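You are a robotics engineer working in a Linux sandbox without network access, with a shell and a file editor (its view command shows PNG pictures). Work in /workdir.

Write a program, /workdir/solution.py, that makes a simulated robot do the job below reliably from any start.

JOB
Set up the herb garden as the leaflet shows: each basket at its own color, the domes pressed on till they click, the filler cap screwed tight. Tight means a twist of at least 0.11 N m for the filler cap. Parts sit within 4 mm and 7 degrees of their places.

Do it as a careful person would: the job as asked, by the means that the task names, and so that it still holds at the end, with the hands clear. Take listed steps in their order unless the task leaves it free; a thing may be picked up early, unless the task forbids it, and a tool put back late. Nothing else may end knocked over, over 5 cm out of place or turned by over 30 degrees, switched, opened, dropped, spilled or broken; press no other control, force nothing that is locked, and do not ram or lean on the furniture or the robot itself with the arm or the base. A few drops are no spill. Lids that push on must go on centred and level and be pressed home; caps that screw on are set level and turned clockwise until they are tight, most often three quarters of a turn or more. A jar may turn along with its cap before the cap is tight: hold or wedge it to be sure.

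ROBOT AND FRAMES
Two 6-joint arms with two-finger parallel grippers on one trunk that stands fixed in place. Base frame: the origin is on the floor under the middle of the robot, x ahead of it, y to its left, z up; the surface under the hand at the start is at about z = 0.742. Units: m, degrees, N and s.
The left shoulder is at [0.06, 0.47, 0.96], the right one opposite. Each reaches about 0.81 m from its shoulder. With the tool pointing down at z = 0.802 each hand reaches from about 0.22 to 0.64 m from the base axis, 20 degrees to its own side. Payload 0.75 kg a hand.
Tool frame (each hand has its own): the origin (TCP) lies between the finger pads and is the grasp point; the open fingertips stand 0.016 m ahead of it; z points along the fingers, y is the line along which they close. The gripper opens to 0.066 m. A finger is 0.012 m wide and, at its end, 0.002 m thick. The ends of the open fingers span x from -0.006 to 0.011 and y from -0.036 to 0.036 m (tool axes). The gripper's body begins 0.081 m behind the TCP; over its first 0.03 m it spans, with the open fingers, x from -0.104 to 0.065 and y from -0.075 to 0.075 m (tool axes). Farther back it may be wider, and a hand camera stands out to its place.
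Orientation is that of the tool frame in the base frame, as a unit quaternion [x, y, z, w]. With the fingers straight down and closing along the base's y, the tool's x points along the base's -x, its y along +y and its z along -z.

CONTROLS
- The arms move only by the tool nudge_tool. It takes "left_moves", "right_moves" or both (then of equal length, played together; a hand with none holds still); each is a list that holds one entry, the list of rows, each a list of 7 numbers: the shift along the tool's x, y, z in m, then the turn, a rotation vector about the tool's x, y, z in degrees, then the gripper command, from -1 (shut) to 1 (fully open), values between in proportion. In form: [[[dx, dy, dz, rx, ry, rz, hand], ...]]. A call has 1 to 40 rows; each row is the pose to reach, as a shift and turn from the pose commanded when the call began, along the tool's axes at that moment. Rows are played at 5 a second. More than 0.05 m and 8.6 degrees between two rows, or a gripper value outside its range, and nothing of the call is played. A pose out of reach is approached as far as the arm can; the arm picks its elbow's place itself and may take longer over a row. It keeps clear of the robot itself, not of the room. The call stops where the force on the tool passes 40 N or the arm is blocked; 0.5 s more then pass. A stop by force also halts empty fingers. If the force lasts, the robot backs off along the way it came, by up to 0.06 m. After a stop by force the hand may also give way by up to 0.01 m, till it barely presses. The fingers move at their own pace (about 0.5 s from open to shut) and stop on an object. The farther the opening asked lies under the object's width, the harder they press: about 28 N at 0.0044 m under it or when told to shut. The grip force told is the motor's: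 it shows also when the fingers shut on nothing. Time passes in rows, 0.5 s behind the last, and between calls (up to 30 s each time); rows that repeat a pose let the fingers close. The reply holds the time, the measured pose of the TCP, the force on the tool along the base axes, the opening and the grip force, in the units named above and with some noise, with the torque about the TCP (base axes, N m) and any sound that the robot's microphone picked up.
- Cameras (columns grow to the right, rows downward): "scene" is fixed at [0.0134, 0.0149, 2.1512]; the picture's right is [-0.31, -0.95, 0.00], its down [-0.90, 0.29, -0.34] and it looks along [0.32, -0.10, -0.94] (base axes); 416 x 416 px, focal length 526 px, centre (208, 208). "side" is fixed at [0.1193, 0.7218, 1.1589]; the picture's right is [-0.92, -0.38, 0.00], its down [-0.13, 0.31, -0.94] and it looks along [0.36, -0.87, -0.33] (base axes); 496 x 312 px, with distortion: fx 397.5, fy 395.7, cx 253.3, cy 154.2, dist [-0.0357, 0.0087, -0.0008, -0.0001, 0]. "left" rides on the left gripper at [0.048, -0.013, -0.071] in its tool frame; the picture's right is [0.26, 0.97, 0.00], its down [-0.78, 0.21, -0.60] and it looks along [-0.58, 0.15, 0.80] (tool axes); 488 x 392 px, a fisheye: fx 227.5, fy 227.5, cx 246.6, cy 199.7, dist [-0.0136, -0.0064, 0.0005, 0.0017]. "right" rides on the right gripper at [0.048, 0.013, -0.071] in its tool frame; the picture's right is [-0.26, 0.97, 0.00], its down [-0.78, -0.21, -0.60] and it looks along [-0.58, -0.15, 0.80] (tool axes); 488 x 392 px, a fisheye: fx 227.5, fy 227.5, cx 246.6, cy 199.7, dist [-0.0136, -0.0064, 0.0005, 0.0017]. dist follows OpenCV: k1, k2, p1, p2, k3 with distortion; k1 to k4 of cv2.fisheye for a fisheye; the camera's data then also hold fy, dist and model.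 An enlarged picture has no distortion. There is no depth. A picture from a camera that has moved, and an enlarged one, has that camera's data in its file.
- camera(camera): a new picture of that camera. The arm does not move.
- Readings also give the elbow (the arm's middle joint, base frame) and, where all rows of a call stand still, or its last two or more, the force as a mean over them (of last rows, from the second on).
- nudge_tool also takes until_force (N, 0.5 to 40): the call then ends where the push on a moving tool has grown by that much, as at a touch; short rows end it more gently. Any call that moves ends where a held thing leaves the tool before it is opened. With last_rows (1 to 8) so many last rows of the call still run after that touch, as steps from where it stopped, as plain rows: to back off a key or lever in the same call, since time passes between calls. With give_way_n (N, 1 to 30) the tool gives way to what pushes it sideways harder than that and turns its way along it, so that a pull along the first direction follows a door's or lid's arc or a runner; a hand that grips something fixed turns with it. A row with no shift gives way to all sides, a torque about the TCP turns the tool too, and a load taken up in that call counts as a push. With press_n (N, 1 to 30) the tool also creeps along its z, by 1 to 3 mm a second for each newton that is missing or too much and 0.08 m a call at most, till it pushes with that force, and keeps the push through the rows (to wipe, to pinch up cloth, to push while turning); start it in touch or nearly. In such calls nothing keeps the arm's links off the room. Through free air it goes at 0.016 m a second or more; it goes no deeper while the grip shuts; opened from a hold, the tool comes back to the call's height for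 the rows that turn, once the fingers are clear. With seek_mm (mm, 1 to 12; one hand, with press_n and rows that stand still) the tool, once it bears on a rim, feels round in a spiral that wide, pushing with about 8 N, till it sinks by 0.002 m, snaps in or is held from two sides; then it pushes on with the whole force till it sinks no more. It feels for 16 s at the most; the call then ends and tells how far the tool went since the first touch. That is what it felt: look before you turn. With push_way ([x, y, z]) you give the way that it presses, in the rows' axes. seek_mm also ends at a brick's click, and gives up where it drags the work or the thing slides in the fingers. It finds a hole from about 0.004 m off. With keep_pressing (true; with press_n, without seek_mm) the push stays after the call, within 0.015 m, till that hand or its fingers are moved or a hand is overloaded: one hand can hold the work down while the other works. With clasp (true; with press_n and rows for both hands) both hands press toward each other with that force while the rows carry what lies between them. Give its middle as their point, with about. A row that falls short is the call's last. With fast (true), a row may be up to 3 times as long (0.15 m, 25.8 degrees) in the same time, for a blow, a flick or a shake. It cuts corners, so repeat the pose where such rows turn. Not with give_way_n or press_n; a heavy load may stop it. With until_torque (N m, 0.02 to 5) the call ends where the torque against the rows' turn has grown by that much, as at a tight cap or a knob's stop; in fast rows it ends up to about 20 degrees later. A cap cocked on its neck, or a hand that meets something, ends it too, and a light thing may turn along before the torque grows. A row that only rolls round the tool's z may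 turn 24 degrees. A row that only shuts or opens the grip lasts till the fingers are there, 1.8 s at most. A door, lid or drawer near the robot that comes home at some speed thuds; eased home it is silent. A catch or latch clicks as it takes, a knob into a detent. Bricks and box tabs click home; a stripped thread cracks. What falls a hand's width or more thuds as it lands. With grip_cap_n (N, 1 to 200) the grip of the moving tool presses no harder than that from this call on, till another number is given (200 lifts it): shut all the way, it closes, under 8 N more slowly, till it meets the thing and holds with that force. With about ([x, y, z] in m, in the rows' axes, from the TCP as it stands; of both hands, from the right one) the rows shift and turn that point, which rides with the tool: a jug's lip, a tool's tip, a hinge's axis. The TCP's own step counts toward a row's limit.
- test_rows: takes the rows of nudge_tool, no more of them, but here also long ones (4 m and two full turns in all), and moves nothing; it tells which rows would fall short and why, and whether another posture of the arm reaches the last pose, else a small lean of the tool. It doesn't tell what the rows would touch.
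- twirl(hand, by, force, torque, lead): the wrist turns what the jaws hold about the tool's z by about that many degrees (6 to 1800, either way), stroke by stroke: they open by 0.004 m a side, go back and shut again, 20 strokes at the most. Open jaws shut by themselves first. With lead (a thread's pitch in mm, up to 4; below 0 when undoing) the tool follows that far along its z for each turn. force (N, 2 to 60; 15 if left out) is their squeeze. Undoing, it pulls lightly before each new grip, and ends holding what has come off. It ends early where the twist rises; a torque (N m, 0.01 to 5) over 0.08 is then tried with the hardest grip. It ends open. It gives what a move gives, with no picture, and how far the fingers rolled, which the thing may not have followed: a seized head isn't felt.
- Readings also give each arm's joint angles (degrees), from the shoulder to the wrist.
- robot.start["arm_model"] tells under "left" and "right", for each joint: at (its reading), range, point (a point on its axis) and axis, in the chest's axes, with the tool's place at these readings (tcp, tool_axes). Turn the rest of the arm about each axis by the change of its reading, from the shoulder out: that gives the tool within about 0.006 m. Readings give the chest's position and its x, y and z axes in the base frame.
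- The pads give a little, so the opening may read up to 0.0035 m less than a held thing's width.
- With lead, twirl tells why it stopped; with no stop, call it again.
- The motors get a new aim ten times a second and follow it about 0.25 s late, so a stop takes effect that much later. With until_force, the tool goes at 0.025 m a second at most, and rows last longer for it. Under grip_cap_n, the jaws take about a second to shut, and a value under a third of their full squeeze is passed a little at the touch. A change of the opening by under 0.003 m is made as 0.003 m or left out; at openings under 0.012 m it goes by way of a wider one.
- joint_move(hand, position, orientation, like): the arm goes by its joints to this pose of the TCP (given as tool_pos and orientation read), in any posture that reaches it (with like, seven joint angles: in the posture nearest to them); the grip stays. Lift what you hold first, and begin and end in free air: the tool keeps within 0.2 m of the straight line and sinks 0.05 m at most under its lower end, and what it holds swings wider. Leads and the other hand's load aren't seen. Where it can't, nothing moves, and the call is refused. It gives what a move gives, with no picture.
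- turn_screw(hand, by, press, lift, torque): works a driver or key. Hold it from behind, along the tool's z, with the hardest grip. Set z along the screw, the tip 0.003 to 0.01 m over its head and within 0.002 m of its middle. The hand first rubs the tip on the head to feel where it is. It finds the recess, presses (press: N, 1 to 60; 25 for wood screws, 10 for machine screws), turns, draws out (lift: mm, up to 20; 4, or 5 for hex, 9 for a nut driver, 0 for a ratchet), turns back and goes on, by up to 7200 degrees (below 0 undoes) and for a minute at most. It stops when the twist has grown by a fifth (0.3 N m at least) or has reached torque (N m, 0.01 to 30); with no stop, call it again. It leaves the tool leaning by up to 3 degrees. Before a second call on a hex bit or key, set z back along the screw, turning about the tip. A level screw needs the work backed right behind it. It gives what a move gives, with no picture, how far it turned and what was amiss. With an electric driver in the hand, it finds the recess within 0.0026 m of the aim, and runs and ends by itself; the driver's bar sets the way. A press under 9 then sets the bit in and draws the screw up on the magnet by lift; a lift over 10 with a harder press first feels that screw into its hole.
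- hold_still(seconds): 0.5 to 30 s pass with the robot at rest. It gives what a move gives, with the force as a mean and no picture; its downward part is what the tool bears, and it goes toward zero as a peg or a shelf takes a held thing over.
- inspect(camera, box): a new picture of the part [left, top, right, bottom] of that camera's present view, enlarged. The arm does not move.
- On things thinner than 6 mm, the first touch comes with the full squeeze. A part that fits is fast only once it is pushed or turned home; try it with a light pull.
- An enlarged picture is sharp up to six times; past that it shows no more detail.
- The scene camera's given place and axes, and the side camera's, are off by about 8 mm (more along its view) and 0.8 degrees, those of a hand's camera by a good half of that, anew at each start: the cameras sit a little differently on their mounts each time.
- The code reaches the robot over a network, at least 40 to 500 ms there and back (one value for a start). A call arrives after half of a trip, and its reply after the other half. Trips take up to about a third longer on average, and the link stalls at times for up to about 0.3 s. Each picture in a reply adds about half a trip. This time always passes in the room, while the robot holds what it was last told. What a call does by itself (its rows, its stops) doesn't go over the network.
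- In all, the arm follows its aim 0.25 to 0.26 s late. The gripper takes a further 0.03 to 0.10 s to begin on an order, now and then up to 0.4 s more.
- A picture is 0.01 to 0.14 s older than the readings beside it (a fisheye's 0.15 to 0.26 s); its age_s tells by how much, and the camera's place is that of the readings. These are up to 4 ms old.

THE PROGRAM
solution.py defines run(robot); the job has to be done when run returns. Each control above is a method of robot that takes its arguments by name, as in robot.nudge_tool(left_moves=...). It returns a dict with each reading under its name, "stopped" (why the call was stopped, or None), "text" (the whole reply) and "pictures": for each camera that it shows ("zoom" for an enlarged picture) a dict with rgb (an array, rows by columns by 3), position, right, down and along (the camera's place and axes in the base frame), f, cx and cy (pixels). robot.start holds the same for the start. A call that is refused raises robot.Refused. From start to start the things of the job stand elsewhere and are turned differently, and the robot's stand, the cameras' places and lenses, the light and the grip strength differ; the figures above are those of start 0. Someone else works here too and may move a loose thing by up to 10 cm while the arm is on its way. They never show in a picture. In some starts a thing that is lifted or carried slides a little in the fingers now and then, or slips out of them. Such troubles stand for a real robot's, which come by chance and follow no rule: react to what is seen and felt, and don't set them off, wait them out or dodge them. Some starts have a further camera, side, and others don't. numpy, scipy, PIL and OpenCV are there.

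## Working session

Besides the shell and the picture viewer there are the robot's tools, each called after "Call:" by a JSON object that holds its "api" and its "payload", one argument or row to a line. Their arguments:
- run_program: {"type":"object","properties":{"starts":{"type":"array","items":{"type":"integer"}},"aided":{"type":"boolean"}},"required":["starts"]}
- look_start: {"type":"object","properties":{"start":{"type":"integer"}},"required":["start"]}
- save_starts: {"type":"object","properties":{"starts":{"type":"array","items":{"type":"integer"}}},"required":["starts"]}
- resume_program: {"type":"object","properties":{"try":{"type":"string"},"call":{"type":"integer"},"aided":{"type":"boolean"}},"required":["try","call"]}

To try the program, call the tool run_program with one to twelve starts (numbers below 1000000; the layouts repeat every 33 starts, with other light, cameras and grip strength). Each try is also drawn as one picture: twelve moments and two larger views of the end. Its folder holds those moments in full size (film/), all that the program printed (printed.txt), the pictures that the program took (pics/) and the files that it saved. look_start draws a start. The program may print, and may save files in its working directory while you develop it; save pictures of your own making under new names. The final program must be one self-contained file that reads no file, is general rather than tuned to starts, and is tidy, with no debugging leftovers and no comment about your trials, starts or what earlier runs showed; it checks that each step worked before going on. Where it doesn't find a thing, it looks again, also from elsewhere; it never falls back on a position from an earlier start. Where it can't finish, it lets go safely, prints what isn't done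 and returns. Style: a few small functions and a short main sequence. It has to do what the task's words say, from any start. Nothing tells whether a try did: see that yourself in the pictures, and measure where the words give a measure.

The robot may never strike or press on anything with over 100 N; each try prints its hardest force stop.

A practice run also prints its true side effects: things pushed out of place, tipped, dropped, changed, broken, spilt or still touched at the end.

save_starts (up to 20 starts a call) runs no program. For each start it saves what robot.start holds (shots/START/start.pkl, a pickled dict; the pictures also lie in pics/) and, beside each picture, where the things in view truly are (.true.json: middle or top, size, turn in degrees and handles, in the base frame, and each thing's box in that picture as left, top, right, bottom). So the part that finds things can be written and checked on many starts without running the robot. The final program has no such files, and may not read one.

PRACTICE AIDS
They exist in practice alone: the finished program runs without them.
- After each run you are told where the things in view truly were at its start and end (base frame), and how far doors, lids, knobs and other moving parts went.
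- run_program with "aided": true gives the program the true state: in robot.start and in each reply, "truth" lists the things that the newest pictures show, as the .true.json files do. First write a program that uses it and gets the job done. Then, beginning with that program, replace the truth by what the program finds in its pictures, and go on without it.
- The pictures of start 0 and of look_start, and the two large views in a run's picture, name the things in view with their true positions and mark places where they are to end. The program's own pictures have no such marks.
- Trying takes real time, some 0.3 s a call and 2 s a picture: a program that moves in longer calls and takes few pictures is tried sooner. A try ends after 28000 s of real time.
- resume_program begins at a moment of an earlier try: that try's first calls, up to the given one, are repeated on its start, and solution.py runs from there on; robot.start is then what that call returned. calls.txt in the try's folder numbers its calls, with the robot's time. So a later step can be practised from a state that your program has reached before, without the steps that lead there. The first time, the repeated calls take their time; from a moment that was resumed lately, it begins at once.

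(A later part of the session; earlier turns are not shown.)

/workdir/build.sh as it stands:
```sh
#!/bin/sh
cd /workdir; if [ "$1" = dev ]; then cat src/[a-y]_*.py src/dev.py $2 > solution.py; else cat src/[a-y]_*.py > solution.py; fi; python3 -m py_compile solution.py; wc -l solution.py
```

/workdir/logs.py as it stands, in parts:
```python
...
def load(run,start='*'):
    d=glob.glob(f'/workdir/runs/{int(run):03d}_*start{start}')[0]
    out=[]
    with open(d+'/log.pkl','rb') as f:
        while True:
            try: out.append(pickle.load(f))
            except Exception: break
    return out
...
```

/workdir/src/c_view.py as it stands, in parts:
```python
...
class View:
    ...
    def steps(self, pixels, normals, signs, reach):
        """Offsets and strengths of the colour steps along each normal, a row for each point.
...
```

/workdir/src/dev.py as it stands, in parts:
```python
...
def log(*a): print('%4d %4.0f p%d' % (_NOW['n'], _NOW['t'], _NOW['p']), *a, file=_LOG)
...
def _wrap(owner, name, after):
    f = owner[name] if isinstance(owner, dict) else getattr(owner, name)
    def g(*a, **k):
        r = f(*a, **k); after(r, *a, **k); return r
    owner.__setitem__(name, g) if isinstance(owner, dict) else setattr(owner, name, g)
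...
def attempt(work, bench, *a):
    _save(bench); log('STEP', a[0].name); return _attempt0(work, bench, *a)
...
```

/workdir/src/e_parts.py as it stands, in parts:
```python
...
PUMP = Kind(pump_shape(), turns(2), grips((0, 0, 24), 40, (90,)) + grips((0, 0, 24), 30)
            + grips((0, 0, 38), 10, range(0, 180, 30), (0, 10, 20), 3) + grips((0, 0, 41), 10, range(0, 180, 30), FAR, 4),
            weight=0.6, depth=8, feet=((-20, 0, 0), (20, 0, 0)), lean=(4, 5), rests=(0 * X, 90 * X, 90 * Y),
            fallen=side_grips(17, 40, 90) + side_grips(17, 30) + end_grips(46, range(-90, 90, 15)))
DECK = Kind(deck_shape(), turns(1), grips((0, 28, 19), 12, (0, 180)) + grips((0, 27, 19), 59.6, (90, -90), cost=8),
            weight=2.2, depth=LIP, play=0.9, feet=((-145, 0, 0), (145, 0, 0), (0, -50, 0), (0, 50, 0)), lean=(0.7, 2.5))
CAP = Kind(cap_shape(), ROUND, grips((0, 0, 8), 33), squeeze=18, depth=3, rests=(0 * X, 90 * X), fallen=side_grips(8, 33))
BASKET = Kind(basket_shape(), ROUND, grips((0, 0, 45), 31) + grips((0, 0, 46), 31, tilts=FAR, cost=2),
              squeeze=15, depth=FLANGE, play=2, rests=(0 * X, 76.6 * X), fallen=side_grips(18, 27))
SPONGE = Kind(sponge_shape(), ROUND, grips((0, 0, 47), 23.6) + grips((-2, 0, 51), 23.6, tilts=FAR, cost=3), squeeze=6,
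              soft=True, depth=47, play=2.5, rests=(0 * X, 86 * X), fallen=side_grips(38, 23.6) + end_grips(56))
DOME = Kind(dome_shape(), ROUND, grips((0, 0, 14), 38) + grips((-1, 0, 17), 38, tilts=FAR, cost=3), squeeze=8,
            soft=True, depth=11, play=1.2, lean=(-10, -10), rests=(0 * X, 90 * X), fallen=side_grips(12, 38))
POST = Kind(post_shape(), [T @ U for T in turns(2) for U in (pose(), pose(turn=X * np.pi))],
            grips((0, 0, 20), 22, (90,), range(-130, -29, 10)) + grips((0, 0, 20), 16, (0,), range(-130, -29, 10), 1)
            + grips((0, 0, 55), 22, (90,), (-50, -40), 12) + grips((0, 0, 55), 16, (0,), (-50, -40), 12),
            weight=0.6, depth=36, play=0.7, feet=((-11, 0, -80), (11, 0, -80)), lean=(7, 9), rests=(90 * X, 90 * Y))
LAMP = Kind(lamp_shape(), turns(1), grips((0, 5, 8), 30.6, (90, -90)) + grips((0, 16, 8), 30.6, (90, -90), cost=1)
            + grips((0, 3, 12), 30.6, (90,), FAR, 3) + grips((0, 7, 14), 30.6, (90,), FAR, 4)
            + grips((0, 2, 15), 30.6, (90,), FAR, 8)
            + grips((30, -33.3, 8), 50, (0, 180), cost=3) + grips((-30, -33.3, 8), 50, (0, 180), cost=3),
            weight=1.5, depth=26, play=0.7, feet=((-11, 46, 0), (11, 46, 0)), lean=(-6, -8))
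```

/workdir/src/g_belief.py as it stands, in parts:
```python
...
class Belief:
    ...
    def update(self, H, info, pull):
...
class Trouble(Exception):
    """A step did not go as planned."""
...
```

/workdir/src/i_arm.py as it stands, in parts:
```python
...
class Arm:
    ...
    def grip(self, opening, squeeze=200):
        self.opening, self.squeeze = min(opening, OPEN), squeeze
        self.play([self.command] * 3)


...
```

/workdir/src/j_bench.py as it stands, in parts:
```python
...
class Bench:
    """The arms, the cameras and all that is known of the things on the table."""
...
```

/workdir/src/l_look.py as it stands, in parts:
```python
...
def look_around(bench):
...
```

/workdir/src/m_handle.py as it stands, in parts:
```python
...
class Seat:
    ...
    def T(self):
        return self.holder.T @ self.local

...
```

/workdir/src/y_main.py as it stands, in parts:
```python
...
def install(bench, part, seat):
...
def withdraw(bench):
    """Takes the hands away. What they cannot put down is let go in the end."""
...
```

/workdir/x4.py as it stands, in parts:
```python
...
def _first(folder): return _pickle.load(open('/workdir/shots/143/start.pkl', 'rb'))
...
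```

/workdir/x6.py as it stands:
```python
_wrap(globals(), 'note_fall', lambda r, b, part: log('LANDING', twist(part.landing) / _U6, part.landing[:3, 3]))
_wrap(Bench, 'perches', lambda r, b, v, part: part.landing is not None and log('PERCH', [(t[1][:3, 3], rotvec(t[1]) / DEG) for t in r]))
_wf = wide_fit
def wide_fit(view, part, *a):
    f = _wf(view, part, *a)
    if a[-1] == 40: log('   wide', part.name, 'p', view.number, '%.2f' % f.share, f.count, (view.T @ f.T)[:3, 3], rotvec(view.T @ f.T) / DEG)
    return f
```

```bash
cd /workdir; cat > x8.py <<'E'

_DROP = {'row': None}; _first = {}
_play = Arm.play
def _drop_play(arm, commands):
    if _DROP['row'] and arm.load and _DROP.get('armed') and len(commands) > 4:
        row = min(_DROP['row'], len(commands) - 1); _DROP.update(row=None, armed=False)
        _play(arm, commands[:row]); log('DROP', arm.load.name, row, len(commands), arm.load.middle)
        sq = arm.squeeze; arm.grip(arm.width + 0.012); arm.grip(0, sq)
        raise Trouble('dropped by the harness')
    _play(arm, commands)
Arm.play = _drop_play
_wrap(globals(), 'take', lambda r, *a: _DROP.update(armed=True))
def _inst(bench, part, seat):
    if part not in _first:
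        _first[part] = 1; rng = np.random.default_rng(int(abs(part.T[0, 3]) * 1e6))
        _DROP.update(row=int(rng.integers(4, 11)) if part.kind in _KINDS else None, armed=False)
    return install(bench, part, seat)
_KINDS = (PUMP, DECK, POST, LAMP, CAP)
def _run(robot):
    bench = Bench(robot); look_around(bench); count = {}
    for part, seat in steps(bench):
        count[part.kind] = count.get(part.kind, 0) + 1
        if count[part.kind] > 1 or part.kind in (BASKET, SPONGE, DOME): continue
        try: attempt(_inst, bench, part, seat)
        except Trouble as t:
            print('Stopped', t)
            if part.kind in (DECK, POST): break
            withdraw(bench)
    withdraw(bench)
E
cat x6.py >> x8.py; ./build.sh dev x8.py; sed -n 95,224p src/e_parts.py
```

```text
2230 solution.py
    s.block(-109.9, 109.9, -58.4, -8.2, 0.3, 18, 4, (30, 10, 2))
    s.block(-15.3, 15.3, -9, 36, 0.2, 17.9, 0.6, (0, 10, 0))
    s.block(-15.3, 15.3, 33.8, 58.4, 0, 30.6, 0.3, (8, 6, 6))
    for x in np.linspace(50, 90, 7):
        for e in (-1, 1):
            s.frame(e * x - 1, e * x + 1, -47.3, -19.3, 18.2, (1, 2), 1)
    return s


def leaflet_shape():
    s = Shape(Solid([(x, y, z) for x in (-210, 210) for y, z in ((0, 0), (0, 4), (150.5, 265), (150.5, 0))]))
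    s.line((-210, 0, 3), (210, 0, 3), 30, -Y)
    s.line((-210, 150.5, 265), (210, 150.5, 265), 30, Y)
    for e in (-1, 1):
        s.line((e * 210, 0, 4), (e * 210, 150.5, 265), 20, e * X)
    return s


TIP, OPEN, SPARE = np.array([4.2, 0, 15]) * MM, 66 * MM, 10 * MM


@cache
def finger_shape(width):
    """Both fingers in the tool's frame, at an opening in mm."""
    s = Shape()
    for e in (-1, 1):
        def at(x, y, z):
            return np.array([x, e * (y + width / 2), z])
        tip = [at(x, y, 16.3) for x in (-0.6, 8.9) for y in (0, 1.7)]
        root = [at(x, y, z) for x, z in ((19.3, -38), (-26, -53), (19, -53)) for y in (6.3, 26.7)]
        bulge = [at(x, y, z) for x, z in ((19, -38), (27.5, -48), (27, -55), (-26, -53), (20, -82), (-20, -82))
                 for y in (7, 27)]
        s.solids += [Solid(tip + root), Solid(bulge)]
        s.line(at(8, 0, 16.5), at(0.3, -0.2, 16.1), 8, Z, 1)
        s.line(at(-0.6, -0.2, 16), at(-25.1, 6.6, -51), 24, -X, 1)
        s.line(at(8.7, 1.66, 16.54), at(16.6, 20.5, -24.1), 20, e * Y, 1)
        s.line(at(11, 1.17, 5.7), at(19.3, 5.9, -37.6), 6, X)
        s.line(at(2.3, 1.9, -2), at(-16.8, 7.1, -55), 8, X)
    return s


@cache
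def gripper_shape(width):
    """Fingers, rail, camera, side block and wrist."""
    return Shape(*finger_shape(width).solids, box(-25, 25, -75, 75, -105, -81), box(38, 65, -25, 25, -90, -67),
                 box(-104, -50, -24, 24, -150, -97), box(-34, 34, -40, 40, -220, -105))


def gripper_dots(width):
    return gripper_shape(round(min(width, OPEN) / MM)).dots


def turns(count):
    return [pose(turn=Z * 2 * np.pi * k / count) for k in range(count)]


@dataclass(eq=False)
class Grip:
    """A way to hold a part: the tool's pose in the part's frame."""
    T: np.ndarray
    width: float
    cost: float


def grips(point, width, headings=(0,), tilts=range(-40, 51, 10), cost=0):
    """Grips with the fingertips at a point, in mm. Tilted fingers reach a little past it."""
    return [Grip(pose(np.array(point) * MM, Z * heading * DEG) @ pose(4 * MM * np.sin(tilt * DEG) * X, Y * (180 - tilt) * DEG)
                 @ pose(-TIP), width * MM, cost) for heading in headings for tilt in tilts]


def side_grips(height, width, heading=0):
    """Grips across a part that has toppled."""
    return grips((0, 0, height), width, [heading], (70, 90, -90, -110, -130), 2)


def end_grips(length, tilts=(0,)):
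    """Grips on the foot and the top of a part that has toppled."""
    lying = pose(length / 2 * MM * Z, X * np.pi / 2)
    return [Grip(lying @ grip.T @ pose(3 * MM * Z), grip.width, 8) for grip in grips((0, 0, 0), length, (0, 180), tilts)]


class Kind:
    """What is known of a sort of part: alike are the turns that leave it the same; its weight and the squeeze
    that it bears are in N. Its feet are the points that go into its seat, by depth and with so much play, in mm.
    On its way in, its leading edge dips by lean degrees, along x and y; a part that goes over its seat dips the other
    edge. rests are the turns in degrees with which it can lie on the table, the usual one first, and fallen more grips
    for the others. Soft parts give in a grip."""

    def __init__(self, shape, alike, ways=(), weight=0, squeeze=28, soft=False, depth=0, play=1, feet=(0 * X,),
                 lean=(0, 0), rests=(0 * X,), fallen=()):
        self.shape, self.alike, self.round = shape, np.array(alike), len(alike) > 4
        self.weight, self.squeeze, self.soft, self.lean = weight, squeeze, soft, np.r_[lean, 0] * DEG
        self.depth, self.play, self.feet = depth * MM, play * MM, np.array(feet) * MM
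        self.grips = [grip for grip in ways if shape.distance(apply(grip.T, gripper_dots(grip.width + SPARE))).min() > MM]
        self.rests, self.fallen = [self.lying(turn * DEG) for turn in rests], list(fallen)
        self.middle = (shape.corners().max(0) + shape.corners().min(0)) / 2

    def lying(self, turn):
        """The part's pose on the table after this turn."""
        return pose(-Z * apply(pose(turn=turn), self.shape.corners())[:, 2].min(), turn)

    def headings(self, rest, count):
        """Such a pose in so many headings, as far as they differ."""
        return [T @ rest for T in turns(1 if self.round and rest[2, 2] > 0.9 else count)]


ROUND, FAR = turns(24), range(20, 61, 5)
LEAFLET, TANK = Kind(leaflet_shape(), turns(1)), Kind(tank_shape(), turns(1))
PUMP = Kind(pump_shape(), turns(2), grips((0, 0, 24), 40, (90,)) + grips((0, 0, 24), 30)
            + grips((0, 0, 38), 10, range(0, 180, 30), (0, 10, 20), 3) + grips((0, 0, 41), 10, range(0, 180, 30), FAR, 4),
            weight=0.6, depth=8, feet=((-20, 0, 0), (20, 0, 0)), lean=(4, 5), rests=(0 * X, 90 * X, 90 * Y),
            fallen=side_grips(17, 40, 90) + side_grips(17, 30) + end_grips(46, range(-90, 90, 15)))
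DECK = Kind(deck_shape(), turns(1), grips((0, 28, 19), 12, (0, 180)) + grips((0, 27, 19), 59.6, (90, -90), cost=8),
            weight=2.2, depth=LIP, play=0.9, feet=((-145, 0, 0), (145, 0, 0), (0, -50, 0), (0, 50, 0)), lean=(0.7, 2.5))
CAP = Kind(cap_shape(), ROUND, grips((0, 0, 8), 33), squeeze=18, depth=3, rests=(0 * X, 90 * X), fallen=side_grips(8, 33))
BASKET = Kind(basket_shape(), ROUND, grips((0, 0, 45), 31) + grips((0, 0, 46), 31, tilts=FAR, cost=2),
              squeeze=15, depth=FLANGE, play=2, rests=(0 * X, 76.6 * X), fallen=side_grips(18, 27))
SPONGE = Kind(sponge_shape(), ROUND, grips((0, 0, 47), 23.6) + grips((-2, 0, 51), 23.6, tilts=FAR, cost=3), squeeze=6,
              soft=True, depth=47, play=2.5, rests=(0 * X, 86 * X), fallen=side_grips(38, 23.6) + end_grips(56))
DOME = Kind(dome_shape(), ROUND, grips((0, 0, 14), 38) + grips((-1, 0, 17), 38, tilts=FAR, cost=3), squeeze=8,
            soft=True, depth=11, play=1.2, lean=(-10, -10), rests=(0 * X, 90 * X), fallen=side_grips(12, 38))
POST = Kind(post_shape(), [T @ U for T in turns(2) for U in (pose(), pose(turn=X * np.pi))],
            grips((0, 0, 20), 22, (90,), range(-130, -29, 10)) + grips((0, 0, 20), 16, (0,), range(-130, -29, 10), 1)
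            + grips((0, 0, 55), 22, (90,), (-50, -40), 12) + grips((0, 0, 55), 16, (0,), (-50, -40), 12),
            weight=0.6, depth=36, play=0.7, feet=((-11, 0, -80), (11, 0, -80)), lean=(7, 9), rests=(90 * X, 90 * Y))
LAMP = Kind(lamp_shape(), turns(1), grips((0, 5, 8), 30.6, (90, -90)) + grips((0, 16, 8), 30.6, (90, -90), cost=1)
            + grips((0, 3, 12), 30.6, (90,), FAR, 3) + grips((0, 7, 14), 30.6, (90,), FAR, 4)
            + grips((0, 2, 15), 30.6, (90,), FAR, 8)
            + grips((30, -33.3, 8), 50, (0, 180), cost=3) + grips((-30, -33.3, 8), 50, (0, 180), cost=3),
            weight=1.5, depth=26, play=0.7, feet=((-11, 46, 0), (11, 46, 0)), lean=(-6, -8))
```

Call:
{"api": "run_program", "payload": {
  "starts": [143,127,132,89,95,99,107,112]
}}

```text
start 143: the program ran to its end; ended at 2133 s after 1950 calls; force stops 0; side effects: none; picture: runs/054_start143/film.png
truly, at the start (base frame, m): herb garden tank middle [0.548, 0.122, 0.767], turned -79.0 degrees; garden pump middle [0.388, -0.085, 0.757], turned -74.0 degrees; herb garden deck middle [0.276, 0.302, 0.75], turned -86.0 degrees; green pod basket middle [0.387, -0.25, 0.759], turned -78.0 degrees; peat sponge middle [0.445, -0.097, 0.762], turned -144.0 degrees; yellow pod basket middle [0.299, 0.083, 0.759], turned -139.0 degrees; peat sponge middle [0.379, 0.066, 0.762], turned -106.0 degrees; blue pod basket middle [0.387, -0.16, 0.759], turned -96.0 degrees; peat sponge middle [0.525, -0.068, 0.762], turned 164.0 degrees; purple pod basket middle [0.311, -0.116, 0.759], turned -116.0 degrees; peat sponge middle [0.584, -0.079, 0.762], turned 146.0 degrees; orange pod basket middle [0.31, 0.016, 0.759], turned -76.0 degrees; peat sponge middle [0.33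, -0.191, 0.762], turned 131.0 degrees; lamp post middle [0.383, -0.36, 0.742], turned -57.0 degrees; grow lamp middle [0.647, -0.284, 0.75], turned 162.0 degrees; filler cap middle [0.499, -0.154, 0.743], turned 95.0 degrees
truly, at the end (base frame, m): 
pump: dropped by the harness
deck: dropped by the harness
filler cap: dropped by the harness
filler cap: it does not go in
filler cap: it does not go in
filler cap: it does not go in
filler cap: it does not go in
filler cap: it does not go in
filler cap: it has shifted too far in the fingers
filler cap: it does not go in
filler cap: it does not go in
filler cap: it does not go in
filler cap: it is not between the fingers
Stopped the filler cap could not be fitted
post: dropped by the harness
lamp: no grip reaches both the part and its place
lamp: no grip reaches both the part and its place
lamp: no grip reaches both the part and its place
lamp: no grip reaches both the part and its place
lamp: no grip reaches both the part and its place
lamp: no grip reaches both the part and its place
lamp: no grip reaches both the part and its place
lamp: no grip reaches both the part and its place
lamp: no grip reaches both the part and its place
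lamp: no grip reaches both the part and its place
lamp: no grip reaches both the part and its place
lamp: no grip reaches both the part and its place
Stopped the lamp could not be fitted

start 127: the program ran to its end; ended at 798 s after 485 calls; force stops 0; side effects: none; picture: runs/054_start127/film.png
truly, at the start (base frame, m): herb garden tank middle [0.507, -0.07, 0.768], turned 115.0 degrees; garden pump middle [0.375, -0.339, 0.758], turned 154.0 degrees; herb garden deck middle [0.245, 0.152, 0.751], turned -80.0 degrees; green pod basket middle [0.301, -0.303, 0.76], turned -86.0 degrees; peat sponge middle [0.479, -0.27, 0.763], turned -80.0 degrees; yellow pod basket middle [0.313, -0.046, 0.76], turned -102.0 degrees; peat sponge middle [0.328, -0.133, 0.763], turned 22.0 degrees; blue pod basket middle [0.291, -0.378, 0.76], turned -78.0 degrees; peat sponge middle [0.342, -0.2, 0.763], turned -65.0 degrees; purple pod basket middle [0.275, -0.23, 0.76], turned 42.0 degrees; peat sponge middle [0.372, -0.122, 0.763], turned 155.0 degrees; orange pod basket middle [0.274, -0.14, 0.76], turned -86.0 degrees; peat sponge middle [0.437, -0.31, 0.763], turned 85.0 degrees; lamp post middle [0.444, -0.489, 0.743], turned -63.0 degrees; grow lamp middle [0.631, -0.372, 0.751], turned 121.0 degrees; filler cap middle [0.48, -0.394, 0.744], turned -70.0 degrees
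truly, at the end (base frame, m): herb garden tank middle [0.508, -0.07, 0.768], turned 115.0 degrees; garden pump middle [0.527, -0.139, 0.764], turned 115.0 degrees; herb garden deck middle [0.518, -0.064, 0.811], turned 115.0 degrees; green pod basket middle [0.301, -0.303, 0.76], turned -86.0 degrees; peat sponge middle [0.479, -0.27, 0.763], turned -80.0 degrees; yellow pod basket middle [0.313, -0.046, 0.76], turned -102.0 degrees; peat sponge middle [0.328, -0.133, 0.763], turned 22.0 degrees; blue pod basket middle [0.291, -0.378, 0.76], turned -78.0 degrees; peat sponge middle [0.342, -0.2, 0.763], turned -65.0 degrees; purple pod basket middle [0.275, -0.23, 0.76], turned 42.0 degrees; peat sponge middle [0.372, -0.122, 0.763], turned 155.0 degrees; orange pod basket middle [0.274, -0.14, 0.76], turned -86.0 degrees; peat sponge middle [0.444, -0.35, 0.747], turned -151.0 degrees; lamp post middle [0.459, -0.093, 0.846], turned 115.0 degrees; grow lamp middle [0.503, -0.073, 0.913], turned 115.0 degrees; filler cap middle [0.447, 0.013, 0.815], turned 149.0 degrees
pump: dropped by the harness
deck: dropped by the harness
filler cap: dropped by the harness
post: dropped by the harness
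lamp: stopped in row 7 (right hand): the held thing left the tool; the commanded pose is now the measured one
lamp: dropped by the harness

start 132: the program ran to its end; ended at 5583 s after 3220 calls; force stops 0; side effects: none; picture: runs/054_start132/film.png
truly, at the start (base frame, m): herb garden tank middle [0.5, -0.164, 0.78], turned -95.0 degrees; garden pump middle [0.311, -0.258, 0.77], turned -159.0 degrees; herb garden deck middle [0.38, 0.162, 0.762], turned -94.0 degrees; green pod basket middle [0.219, -0.346, 0.772], turned -82.0 degrees; peat sponge middle [0.336, -0.202, 0.775], turned -164.0 degrees; yellow pod basket middle [0.257, -0.078, 0.772], turned -111.0 degrees; peat sponge middle [0.32, -0.147, 0.775], turned -79.0 degrees; blue pod basket middle [0.312, -0.342, 0.772], turned 9.0 degrees; peat sponge middle [0.389, -0.341, 0.775], turned 112.0 degrees; purple pod basket middle [0.237, -0.226, 0.772], turned -102.0 degrees; peat sponge middle [0.281, -0.576, 0.775], turned 72.0 degrees; orange pod basket middle [0.264, -0.156, 0.772], turned -14.0 degrees; peat sponge middle [0.612, -0.411, 0.775], turned 19.0 degrees; lamp post middle [0.306, -0.472, 0.755], turned -102.0 degrees; grow lamp middle [0.494, -0.518, 0.763], turned 79.0 degrees; filler cap middle [0.371, -0.416, 0.755], turned 23.0 degrees
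truly, at the end (base frame, m): herb garden tank middle [0.503, -0.163, 0.78], turned -94.0 degrees; garden pump middle [0.52, -0.094, 0.776], turned 84.0 degrees; herb garden deck middle [0.491, -0.161, 0.822], turned -94.0 degrees; green pod basket middle [0.219, -0.346, 0.772], turned -82.0 degrees; peat sponge middle [0.336, -0.202, 0.775], turned -165.0 degrees; yellow pod basket middle [0.257, -0.078, 0.772], turned -111.0 degrees; peat sponge middle [0.32, -0.147, 0.775], turned -79.0 degrees; blue pod basket middle [0.312, -0.342, 0.772], turned 9.0 degrees; peat sponge middle [0.389, -0.341, 0.775], turned 112.0 degrees; purple pod basket middle [0.237, -0.226, 0.772], turned -102.0 degrees; peat sponge middle [0.281, -0.576, 0.775], turned 72.0 degrees; orange pod basket middle [0.264, -0.156, 0.772], turned -14.0 degrees; peat sponge middle [0.612, -0.411, 0.775], turned 19.0 degrees; lamp post middle [0.557, -0.167, 0.857], turned -94.0 degrees; grow lamp middle [0.604, -0.5, 0.758], turned 94.0 degrees; filler cap middle [0.29, -0.2, 0.755], turned 136.0 degrees
pump: dropped by the harness
deck: dropped by the harness
deck: stopped in row 7 (right hand): the held thing left the tool; the commanded pose is now the measured one
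deck: it is not where it was
filler cap: dropped by the harness
filler cap: it does not go in
filler cap: it does not go in
filler cap: it does not go in
filler cap: it does not go in
filler cap: it does not go in
filler cap: it does not go in
filler cap: it does not go in
filler cap: it does not go in
filler cap: it does not go in
filler cap: it does not go in
Stopped the filler cap could not be fitted
post: dropped by the harness
lamp: dropped by the harness
lamp: no camera shows the lamp
lamp: it is not where it was
lamp: no camera shows the lamp
lamp: no camera shows the lamp
lamp: it is not where it was
lamp: no camera shows the lamp
lamp: no camera shows the lamp
lamp: no camera shows the lamp
lamp: no camera shows the lamp
lamp: no camera shows the lamp
lamp: no camera shows the lamp
Stopped the lamp could not be fitted

start 89: the program ran to its end; ended at 3124 s after 1608 calls; force stops 0; side effects: none; picture: runs/054_start89/film.png
truly, at the start (base frame, m): herb garden tank middle [0.447, -0.083, 0.764], turned -82.0 degrees; garden pump middle [0.351, -0.522, 0.754], turned 154.0 degrees; herb garden deck middle [0.251, 0.113, 0.747], turned -79.0 degrees; green pod basket middle [0.311, -0.303, 0.756], turned -65.0 degrees; peat sponge middle [0.565, 0.152, 0.759], turned -76.0 degrees; yellow pod basket middle [0.319, -0.091, 0.756], turned -149.0 degrees; peat sponge middle [0.469, 0.13, 0.759], turned 78.0 degrees; blue pod basket middle [0.288, -0.377, 0.756], turned -149.0 degrees; peat sponge middle [0.55, -0.014, 0.759], turned 112.0 degrees; purple pod basket middle [0.295, -0.23, 0.756], turned 63.0 degrees; peat sponge middle [0.377, -0.297, 0.759], turned -107.0 degrees; orange pod basket middle [0.233, -0.131,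 0.756], turned -76.0 degrees; peat sponge middle [0.35, -0.378, 0.759], turned 114.0 degrees; lamp post middle [0.371, -0.462, 0.739], turned -82.0 degrees; grow lamp middle [0.603, -0.396, 0.747], turned -169.0 degrees; filler cap middle [0.41, -0.381, 0.74], turned 44.0 degrees
truly, at the end (base frame, m): herb garden tank middle [0.447, -0.083, 0.764], turned -82.0 degrees; garden pump middle [0.449, -0.011, 0.76], turned 99.0 degrees; herb garden deck middle [0.324, 0.078, 0.777], turned -91.0 degrees; green pod basket middle [0.311, -0.303, 0.756], turned -65.0 degrees; peat sponge middle [0.565, 0.152, 0.759], turned -76.0 degrees; yellow pod basket middle [0.363, -0.132, 0.756], turned -134.0 degrees; peat sponge middle [0.469, 0.13, 0.759], turned 78.0 degrees; blue pod basket middle [0.288, -0.377, 0.756], turned -149.0 degrees; peat sponge middle [0.55, -0.014, 0.759], turned 112.0 degrees; purple pod basket middle [0.295, -0.23, 0.756], turned 63.0 degrees; peat sponge middle [0.377, -0.297, 0.759], turned -107.0 degrees; orange pod basket middle [0.233, -0.131, 0.756], turned -76.0 degrees; peat sponge middle [0.35, -0.378, 0.759], turned 114.0 degrees; lamp post middle [0.371, -0.462, 0.739], turned -82.0 degrees; grow lamp middle [0.603, -0.396, 0.747], turned -169.0 degrees; filler cap middle [0.408, -0.388, 0.74], turned 43.0 degrees
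pump: it is not where it was
pump: dropped by the harness
pump: stopped in row 6 (right hand): the held thing left the tool; the commanded pose is now the measured one
deck: dropped by the harness
deck: no camera shows the deck
deck: no camera shows the deck
deck: no camera shows the deck
deck: no camera shows the deck
deck: no camera shows the deck
deck: no camera shows the deck
deck: no camera shows the deck
deck: no camera shows the deck
deck: no camera shows the deck
deck: no camera shows the deck
deck: no camera shows the deck
Stopped the deck could not be fitted

start 95: the program ran to its end; ended at 2461 s after 1321 calls; force stops 1, the hardest at 40 N; side effects: none; picture: runs/054_start95/film.png
truly, at the start (base frame, m): herb garden tank middle [0.475, 0.028, 0.782], turned -90.0 degrees; garden pump middle [0.389, -0.3, 0.772], turned 14.0 degrees; herb garden deck middle [0.317, 0.291, 0.765], turned -95.0 degrees; green pod basket middle [0.324, -0.172, 0.774], turned -173.0 degrees; peat sponge middle [0.482, 0.399, 0.777], turned 106.0 degrees; yellow pod basket middle [0.35, -0.02, 0.774], turned -91.0 degrees; peat sponge middle [0.509, 0.244, 0.777], turned -141.0 degrees; blue pod basket middle [0.264, -0.326, 0.774], turned -178.0 degrees; peat sponge middle [0.298, -0.082, 0.777], turned -38.0 degrees; purple pod basket middle [0.245, -0.136, 0.774], turned -92.0 degrees; peat sponge middle [0.602, -0.042, 0.777], turned -8.0 degrees; orange pod basket middle [0.317, 0.068, 0.774], turned -81.0 degrees; peat sponge middle [0.331, -0.301, 0.777], turned 133.0 degrees; lamp post middle [0.3, -0.381, 0.757], turned -97.0 degrees; grow lamp middle [0.519, -0.291, 0.765], turned -87.0 degrees; filler cap middle [0.32, -0.231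, 0.758], turned -176.0 degrees
truly, at the end (base frame, m): herb garden tank middle [0.475, 0.028, 0.782], turned -90.0 degrees; garden pump middle [0.487, 0.098, 0.778], turned 90.0 degrees; herb garden deck middle [0.404, 0.221, 0.795], turned -143.0 degrees; green pod basket middle [0.324, -0.172, 0.774], turned -173.0 degrees; peat sponge middle [0.482, 0.399, 0.777], turned 106.0 degrees; yellow pod basket middle [0.35, -0.02, 0.774], turned -91.0 degrees; peat sponge middle [0.509, 0.244, 0.777], turned -141.0 degrees; blue pod basket middle [0.264, -0.326, 0.774], turned -178.0 degrees; peat sponge middle [0.298, -0.082, 0.777], turned -38.0 degrees; purple pod basket middle [0.245, -0.136, 0.774], turned -92.0 degrees; peat sponge middle [0.602, -0.042, 0.777], turned -8.0 degrees; orange pod basket middle [0.317, 0.063, 0.766], turned -126.0 degrees; peat sponge middle [0.331, -0.301, 0.777], turned 133.0 degrees; lamp post middle [0.3, -0.381, 0.757], turned -97.0 degrees; grow lamp middle [0.519, -0.291, 0.765], turned -87.0 degrees; filler cap middle [0.32, -0.231, 0.758], turned -176.0 degrees
pump: dropped by the harness
deck: dropped by the harness
deck: it is not between the fingers
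deck: stopped in row 5 (left hand): the force on the tool passed its limit at 40 N (the readings are from after the stop); the commanded pose is now the measured one
deck: no camera shows the deck
deck: no camera shows the deck
deck: no camera shows the deck
deck: no camera shows the deck
deck: no camera shows the deck
deck: no camera shows the deck
deck: no camera shows the deck
deck: no camera shows the deck
deck: no camera shows the deck
Stopped the deck could not be fitted

start 99: the program ran to its end; ended at 1532 s after 693 calls; force stops 0; side effects: none; picture: runs/054_start99/film.png
truly, at the start (base frame, m): herb garden tank middle [0.5, -0.164, 0.782], turned -95.0 degrees; garden pump middle [0.311, -0.258, 0.772], turned -159.0 degrees; herb garden deck middle [0.38, 0.162, 0.764], turned -94.0 degrees; green pod basket middle [0.219, -0.346, 0.774], turned -82.0 degrees; peat sponge middle [0.336, -0.202, 0.777], turned -164.0 degrees; yellow pod basket middle [0.257, -0.078, 0.774], turned -111.0 degrees; peat sponge middle [0.32, -0.147, 0.777], turned -79.0 degrees; blue pod basket middle [0.312, -0.342, 0.774], turned 9.0 degrees; peat sponge middle [0.389, -0.341, 0.777], turned 112.0 degrees; purple pod basket middle [0.237, -0.226, 0.774], turned -102.0 degrees; peat sponge middle [0.281, -0.576, 0.777], turned 72.0 degrees; orange pod basket middle [0.264, -0.156, 0.774], turned -14.0 degrees; peat sponge middle [0.612, -0.411, 0.777], turned 19.0 degrees; lamp post middle [0.306, -0.472, 0.757], turned -102.0 degrees; grow lamp middle [0.494, -0.518, 0.764], turned 79.0 degrees; filler cap middle [0.371, -0.416, 0.757], turned 23.0 degrees
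truly, at the end (base frame, m): 
pump: dropped by the harness
pump: it is not where it was
pump: it is not where it was
pump: it is not where it was
pump: it does not show in the hand
pump: it is not where it was
pump: it is not where it was
pump: it is not where it was
pump: it is not where it was
pump: it is not where it was
pump: it is not where it was
Stopped the pump could not be fitted
deck: dropped by the harness
filler cap: dropped by the harness
post: stopped in row 6 (right hand): the held thing left the tool; the commanded pose is now the measured one
post: dropped by the harness
lamp: dropped by the harness

start 107: the program ran to its end; ended at 2525 s after 1970 calls; force stops 0; side effects: none; picture: runs/054_start107/film.png
truly, at the start (base frame, m): herb garden tank middle [0.545, 0.011, 0.782], turned 76.0 degrees; garden pump middle [0.304, -0.404, 0.772], turned 30.0 degrees; herb garden deck middle [0.382, 0.367, 0.765], turned -88.0 degrees; green pod basket middle [0.38, -0.074, 0.774], turned 165.0 degrees; peat sponge middle [0.707, 0.249, 0.777], turned -79.0 degrees; yellow pod basket middle [0.311, 0.071, 0.774], turned -83.0 degrees; peat sponge middle [0.411, -0.133, 0.777], turned 44.0 degrees; blue pod basket middle [0.354, -0.208, 0.774], turned -141.0 degrees; peat sponge middle [0.385, 0.073, 0.777], turned 147.0 degrees; purple pod basket middle [0.306, -0.105, 0.774], turned 24.0 degrees; peat sponge middle [0.372, 0.135, 0.777], turned -100.0 degrees; orange pod basket middle [0.284, -0.015, 0.774], turned -89.0 degrees; peat sponge middle [0.465, -0.382, 0.777], turned -174.0 degrees; lamp post middle [0.344, -0.343, 0.757], turned -97.0 degrees; grow lamp middle [0.581, -0.305, 0.765], turned -97.0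 degrees; filler cap middle [0.485, -0.22, 0.758], turned -178.0 degrees
truly, at the end (base frame, m): herb garden tank middle [0.546, 0.01, 0.782], turned 76.0 degrees; herb garden deck middle [0.559, 0.006, 0.825], turned 76.0 degrees; green pod basket middle [0.378, -0.079, 0.774], turned 163.0 degrees; peat sponge middle [0.707, 0.249, 0.777], turned -79.0 degrees; yellow pod basket middle [0.311, 0.071, 0.774], turned -83.0 degrees; peat sponge middle [0.411, -0.133, 0.777], turned 44.0 degrees; blue pod basket middle [0.354, -0.208, 0.774], turned -141.0 degrees; peat sponge middle [0.385, 0.073, 0.777], turned 147.0 degrees; purple pod basket middle [0.306, -0.105, 0.774], turned 24.0 degrees; peat sponge middle [0.372, 0.135, 0.777], turned -100.0 degrees; orange pod basket middle [0.284, -0.015, 0.774], turned -89.0 degrees; peat sponge middle [0.465, -0.382, 0.777], turned -174.0 degrees; lamp post middle [0.494, 0.024, 0.859], turned -104.0 degrees; grow lamp middle [0.54, 0.012, 0.926], turned 76.0 degrees; filler cap middle [0.291, 0.123, 0.758], turned -30.0 degrees; pod dome middle [0.563, 0.302, 0.765], turned 75.0 degrees
pump: dropped by the harness
deck: dropped by the harness
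filler cap: dropped by the harness
filler cap: it has shifted too far in the fingers
filler cap: it does not go in
filler cap: it does not go in
filler cap: it does not go in
filler cap: it does not go in
filler cap: it does not go in
filler cap: it does not go in
filler cap: it does not go in
filler cap: it does not go in
filler cap: it does not go in
filler cap: it does not go in
Stopped the filler cap could not be fitted
post: dropped by the harness
lamp: it is not where it was
lamp: dropped by the harness

start 112: the program ran to its end; ended at 2112 s after 1342 calls; force stops 4, the hardest at 43 N; side effects: hg deck is still touched; picture: runs/054_start112/film.png
truly, at the start (base frame, m): herb garden tank middle [0.469, -0.151, 0.77], turned -98.0 degrees; garden pump middle [0.345, -0.334, 0.76], turned -39.0 degrees; herb garden deck middle [0.362, 0.138, 0.752], turned -104.0 degrees; green pod basket middle [0.318, -0.42, 0.762], turned -110.0 degrees; peat sponge middle [0.566, -0.216, 0.765], turned -124.0 degrees; yellow pod basket middle [0.267, -0.057, 0.762], turned -151.0 degrees; peat sponge middle [0.476, -0.358, 0.765], turned 79.0 degrees; blue pod basket middle [0.249, -0.393, 0.762], turned -33.0 degrees; peat sponge middle [0.607, -0.053, 0.765], turned 173.0 degrees; purple pod basket middle [0.238, -0.22, 0.762], turned -95.0 degrees; peat sponge middle [0.287, -0.294, 0.765], turned 72.0 degrees; orange pod basket middle [0.309, -0.189, 0.762], turned -177.0 degrees; peat sponge middle [0.555, -0.29, 0.765], turned 37.0 degrees; lamp post middle [0.256, -0.467, 0.745], turned -104.0 degrees; grow lamp middle [0.49, -0.499, 0.753], turned 20.0 degrees; filler cap middle [0.326, -0.254, 0.745], turned -14.0 degrees
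truly, at the end (base frame, m): herb garden tank middle [0.469, -0.152, 0.77], turned -98.0 degrees; garden pump middle [0.49, -0.084, 0.766], turned -98.0 degrees; herb garden deck middle [0.263, -0.121, 0.81], turned 0.0 degrees; green pod basket middle [0.318, -0.42, 0.762], turned -110.0 degrees; peat sponge middle [0.566, -0.216, 0.765], turned -124.0 degrees; yellow pod basket middle [0.264, -0.045, 0.762], turned -140.0 degrees; peat sponge middle [0.476, -0.358, 0.765], turned 79.0 degrees; blue pod basket middle [0.249, -0.393, 0.762], turned -33.0 degrees; peat sponge middle [0.607, -0.053, 0.765], turned 173.0 degrees; purple pod basket middle [0.209, -0.239, 0.754], turned -66.0 degrees; peat sponge middle [0.287, -0.294, 0.765], turned 72.0 degrees; orange pod basket middle [0.255, -0.211, 0.762], turned -143.0 degrees; peat sponge middle [0.555, -0.29, 0.765], turned 37.0 degrees; lamp post middle [0.523, -0.159, 0.847], turned -98.0 degrees; grow lamp middle [0.494, -0.45, 0.748], turned -90.0 degrees; filler cap middle [0.474, -0.254, 0.751], turned -19.0 degrees
pump: dropped by the harness
deck: dropped by the harness
filler cap: dropped by the harness
filler cap: it does not go in
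filler cap: stopped in row 5 (right hand): the force on the tool passed its limit at 43 N (the readings are from after the stop); the commanded pose is now the measured one
filler cap: it is not where it was
filler cap: it is not where it was
filler cap: it is not where it was
filler cap: it is not where it was
filler cap: it is not between the fingers
filler cap: it does not show in its place
filler cap: stopped in row 5 (right hand): the force on the tool passed its limit at 40 N (the readings are from after the stop); the commanded pose is now the measured one
filler cap: something is in the way
filler cap: stopped in row 12 (right hand): the force on the tool passed its limit at 42 N (the readings are from after the stop); the commanded pose is now the measured one
Stopped the filler cap could not be fitted
post: dropped by the harness
post: it is not where it was
lamp: dropped by the harness
lamp: it has shifted too far in the fingers
lamp: it does not show in the hand
lamp: it is not where it was
lamp: it does not show in the hand
lamp: stopped in row 1 (right hand): the force on the tool passed its limit at 40 N (the readings are from after the stop); the commanded pose is now the measured one
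lamp: it has shifted too far in the fingers
lamp: it is not where it was
lamp: it has shifted too far in the fingers
lamp: the tank does not show
lamp: the tank does not show
lamp: the tank does not show
Stopped the lamp could not be fitted
```

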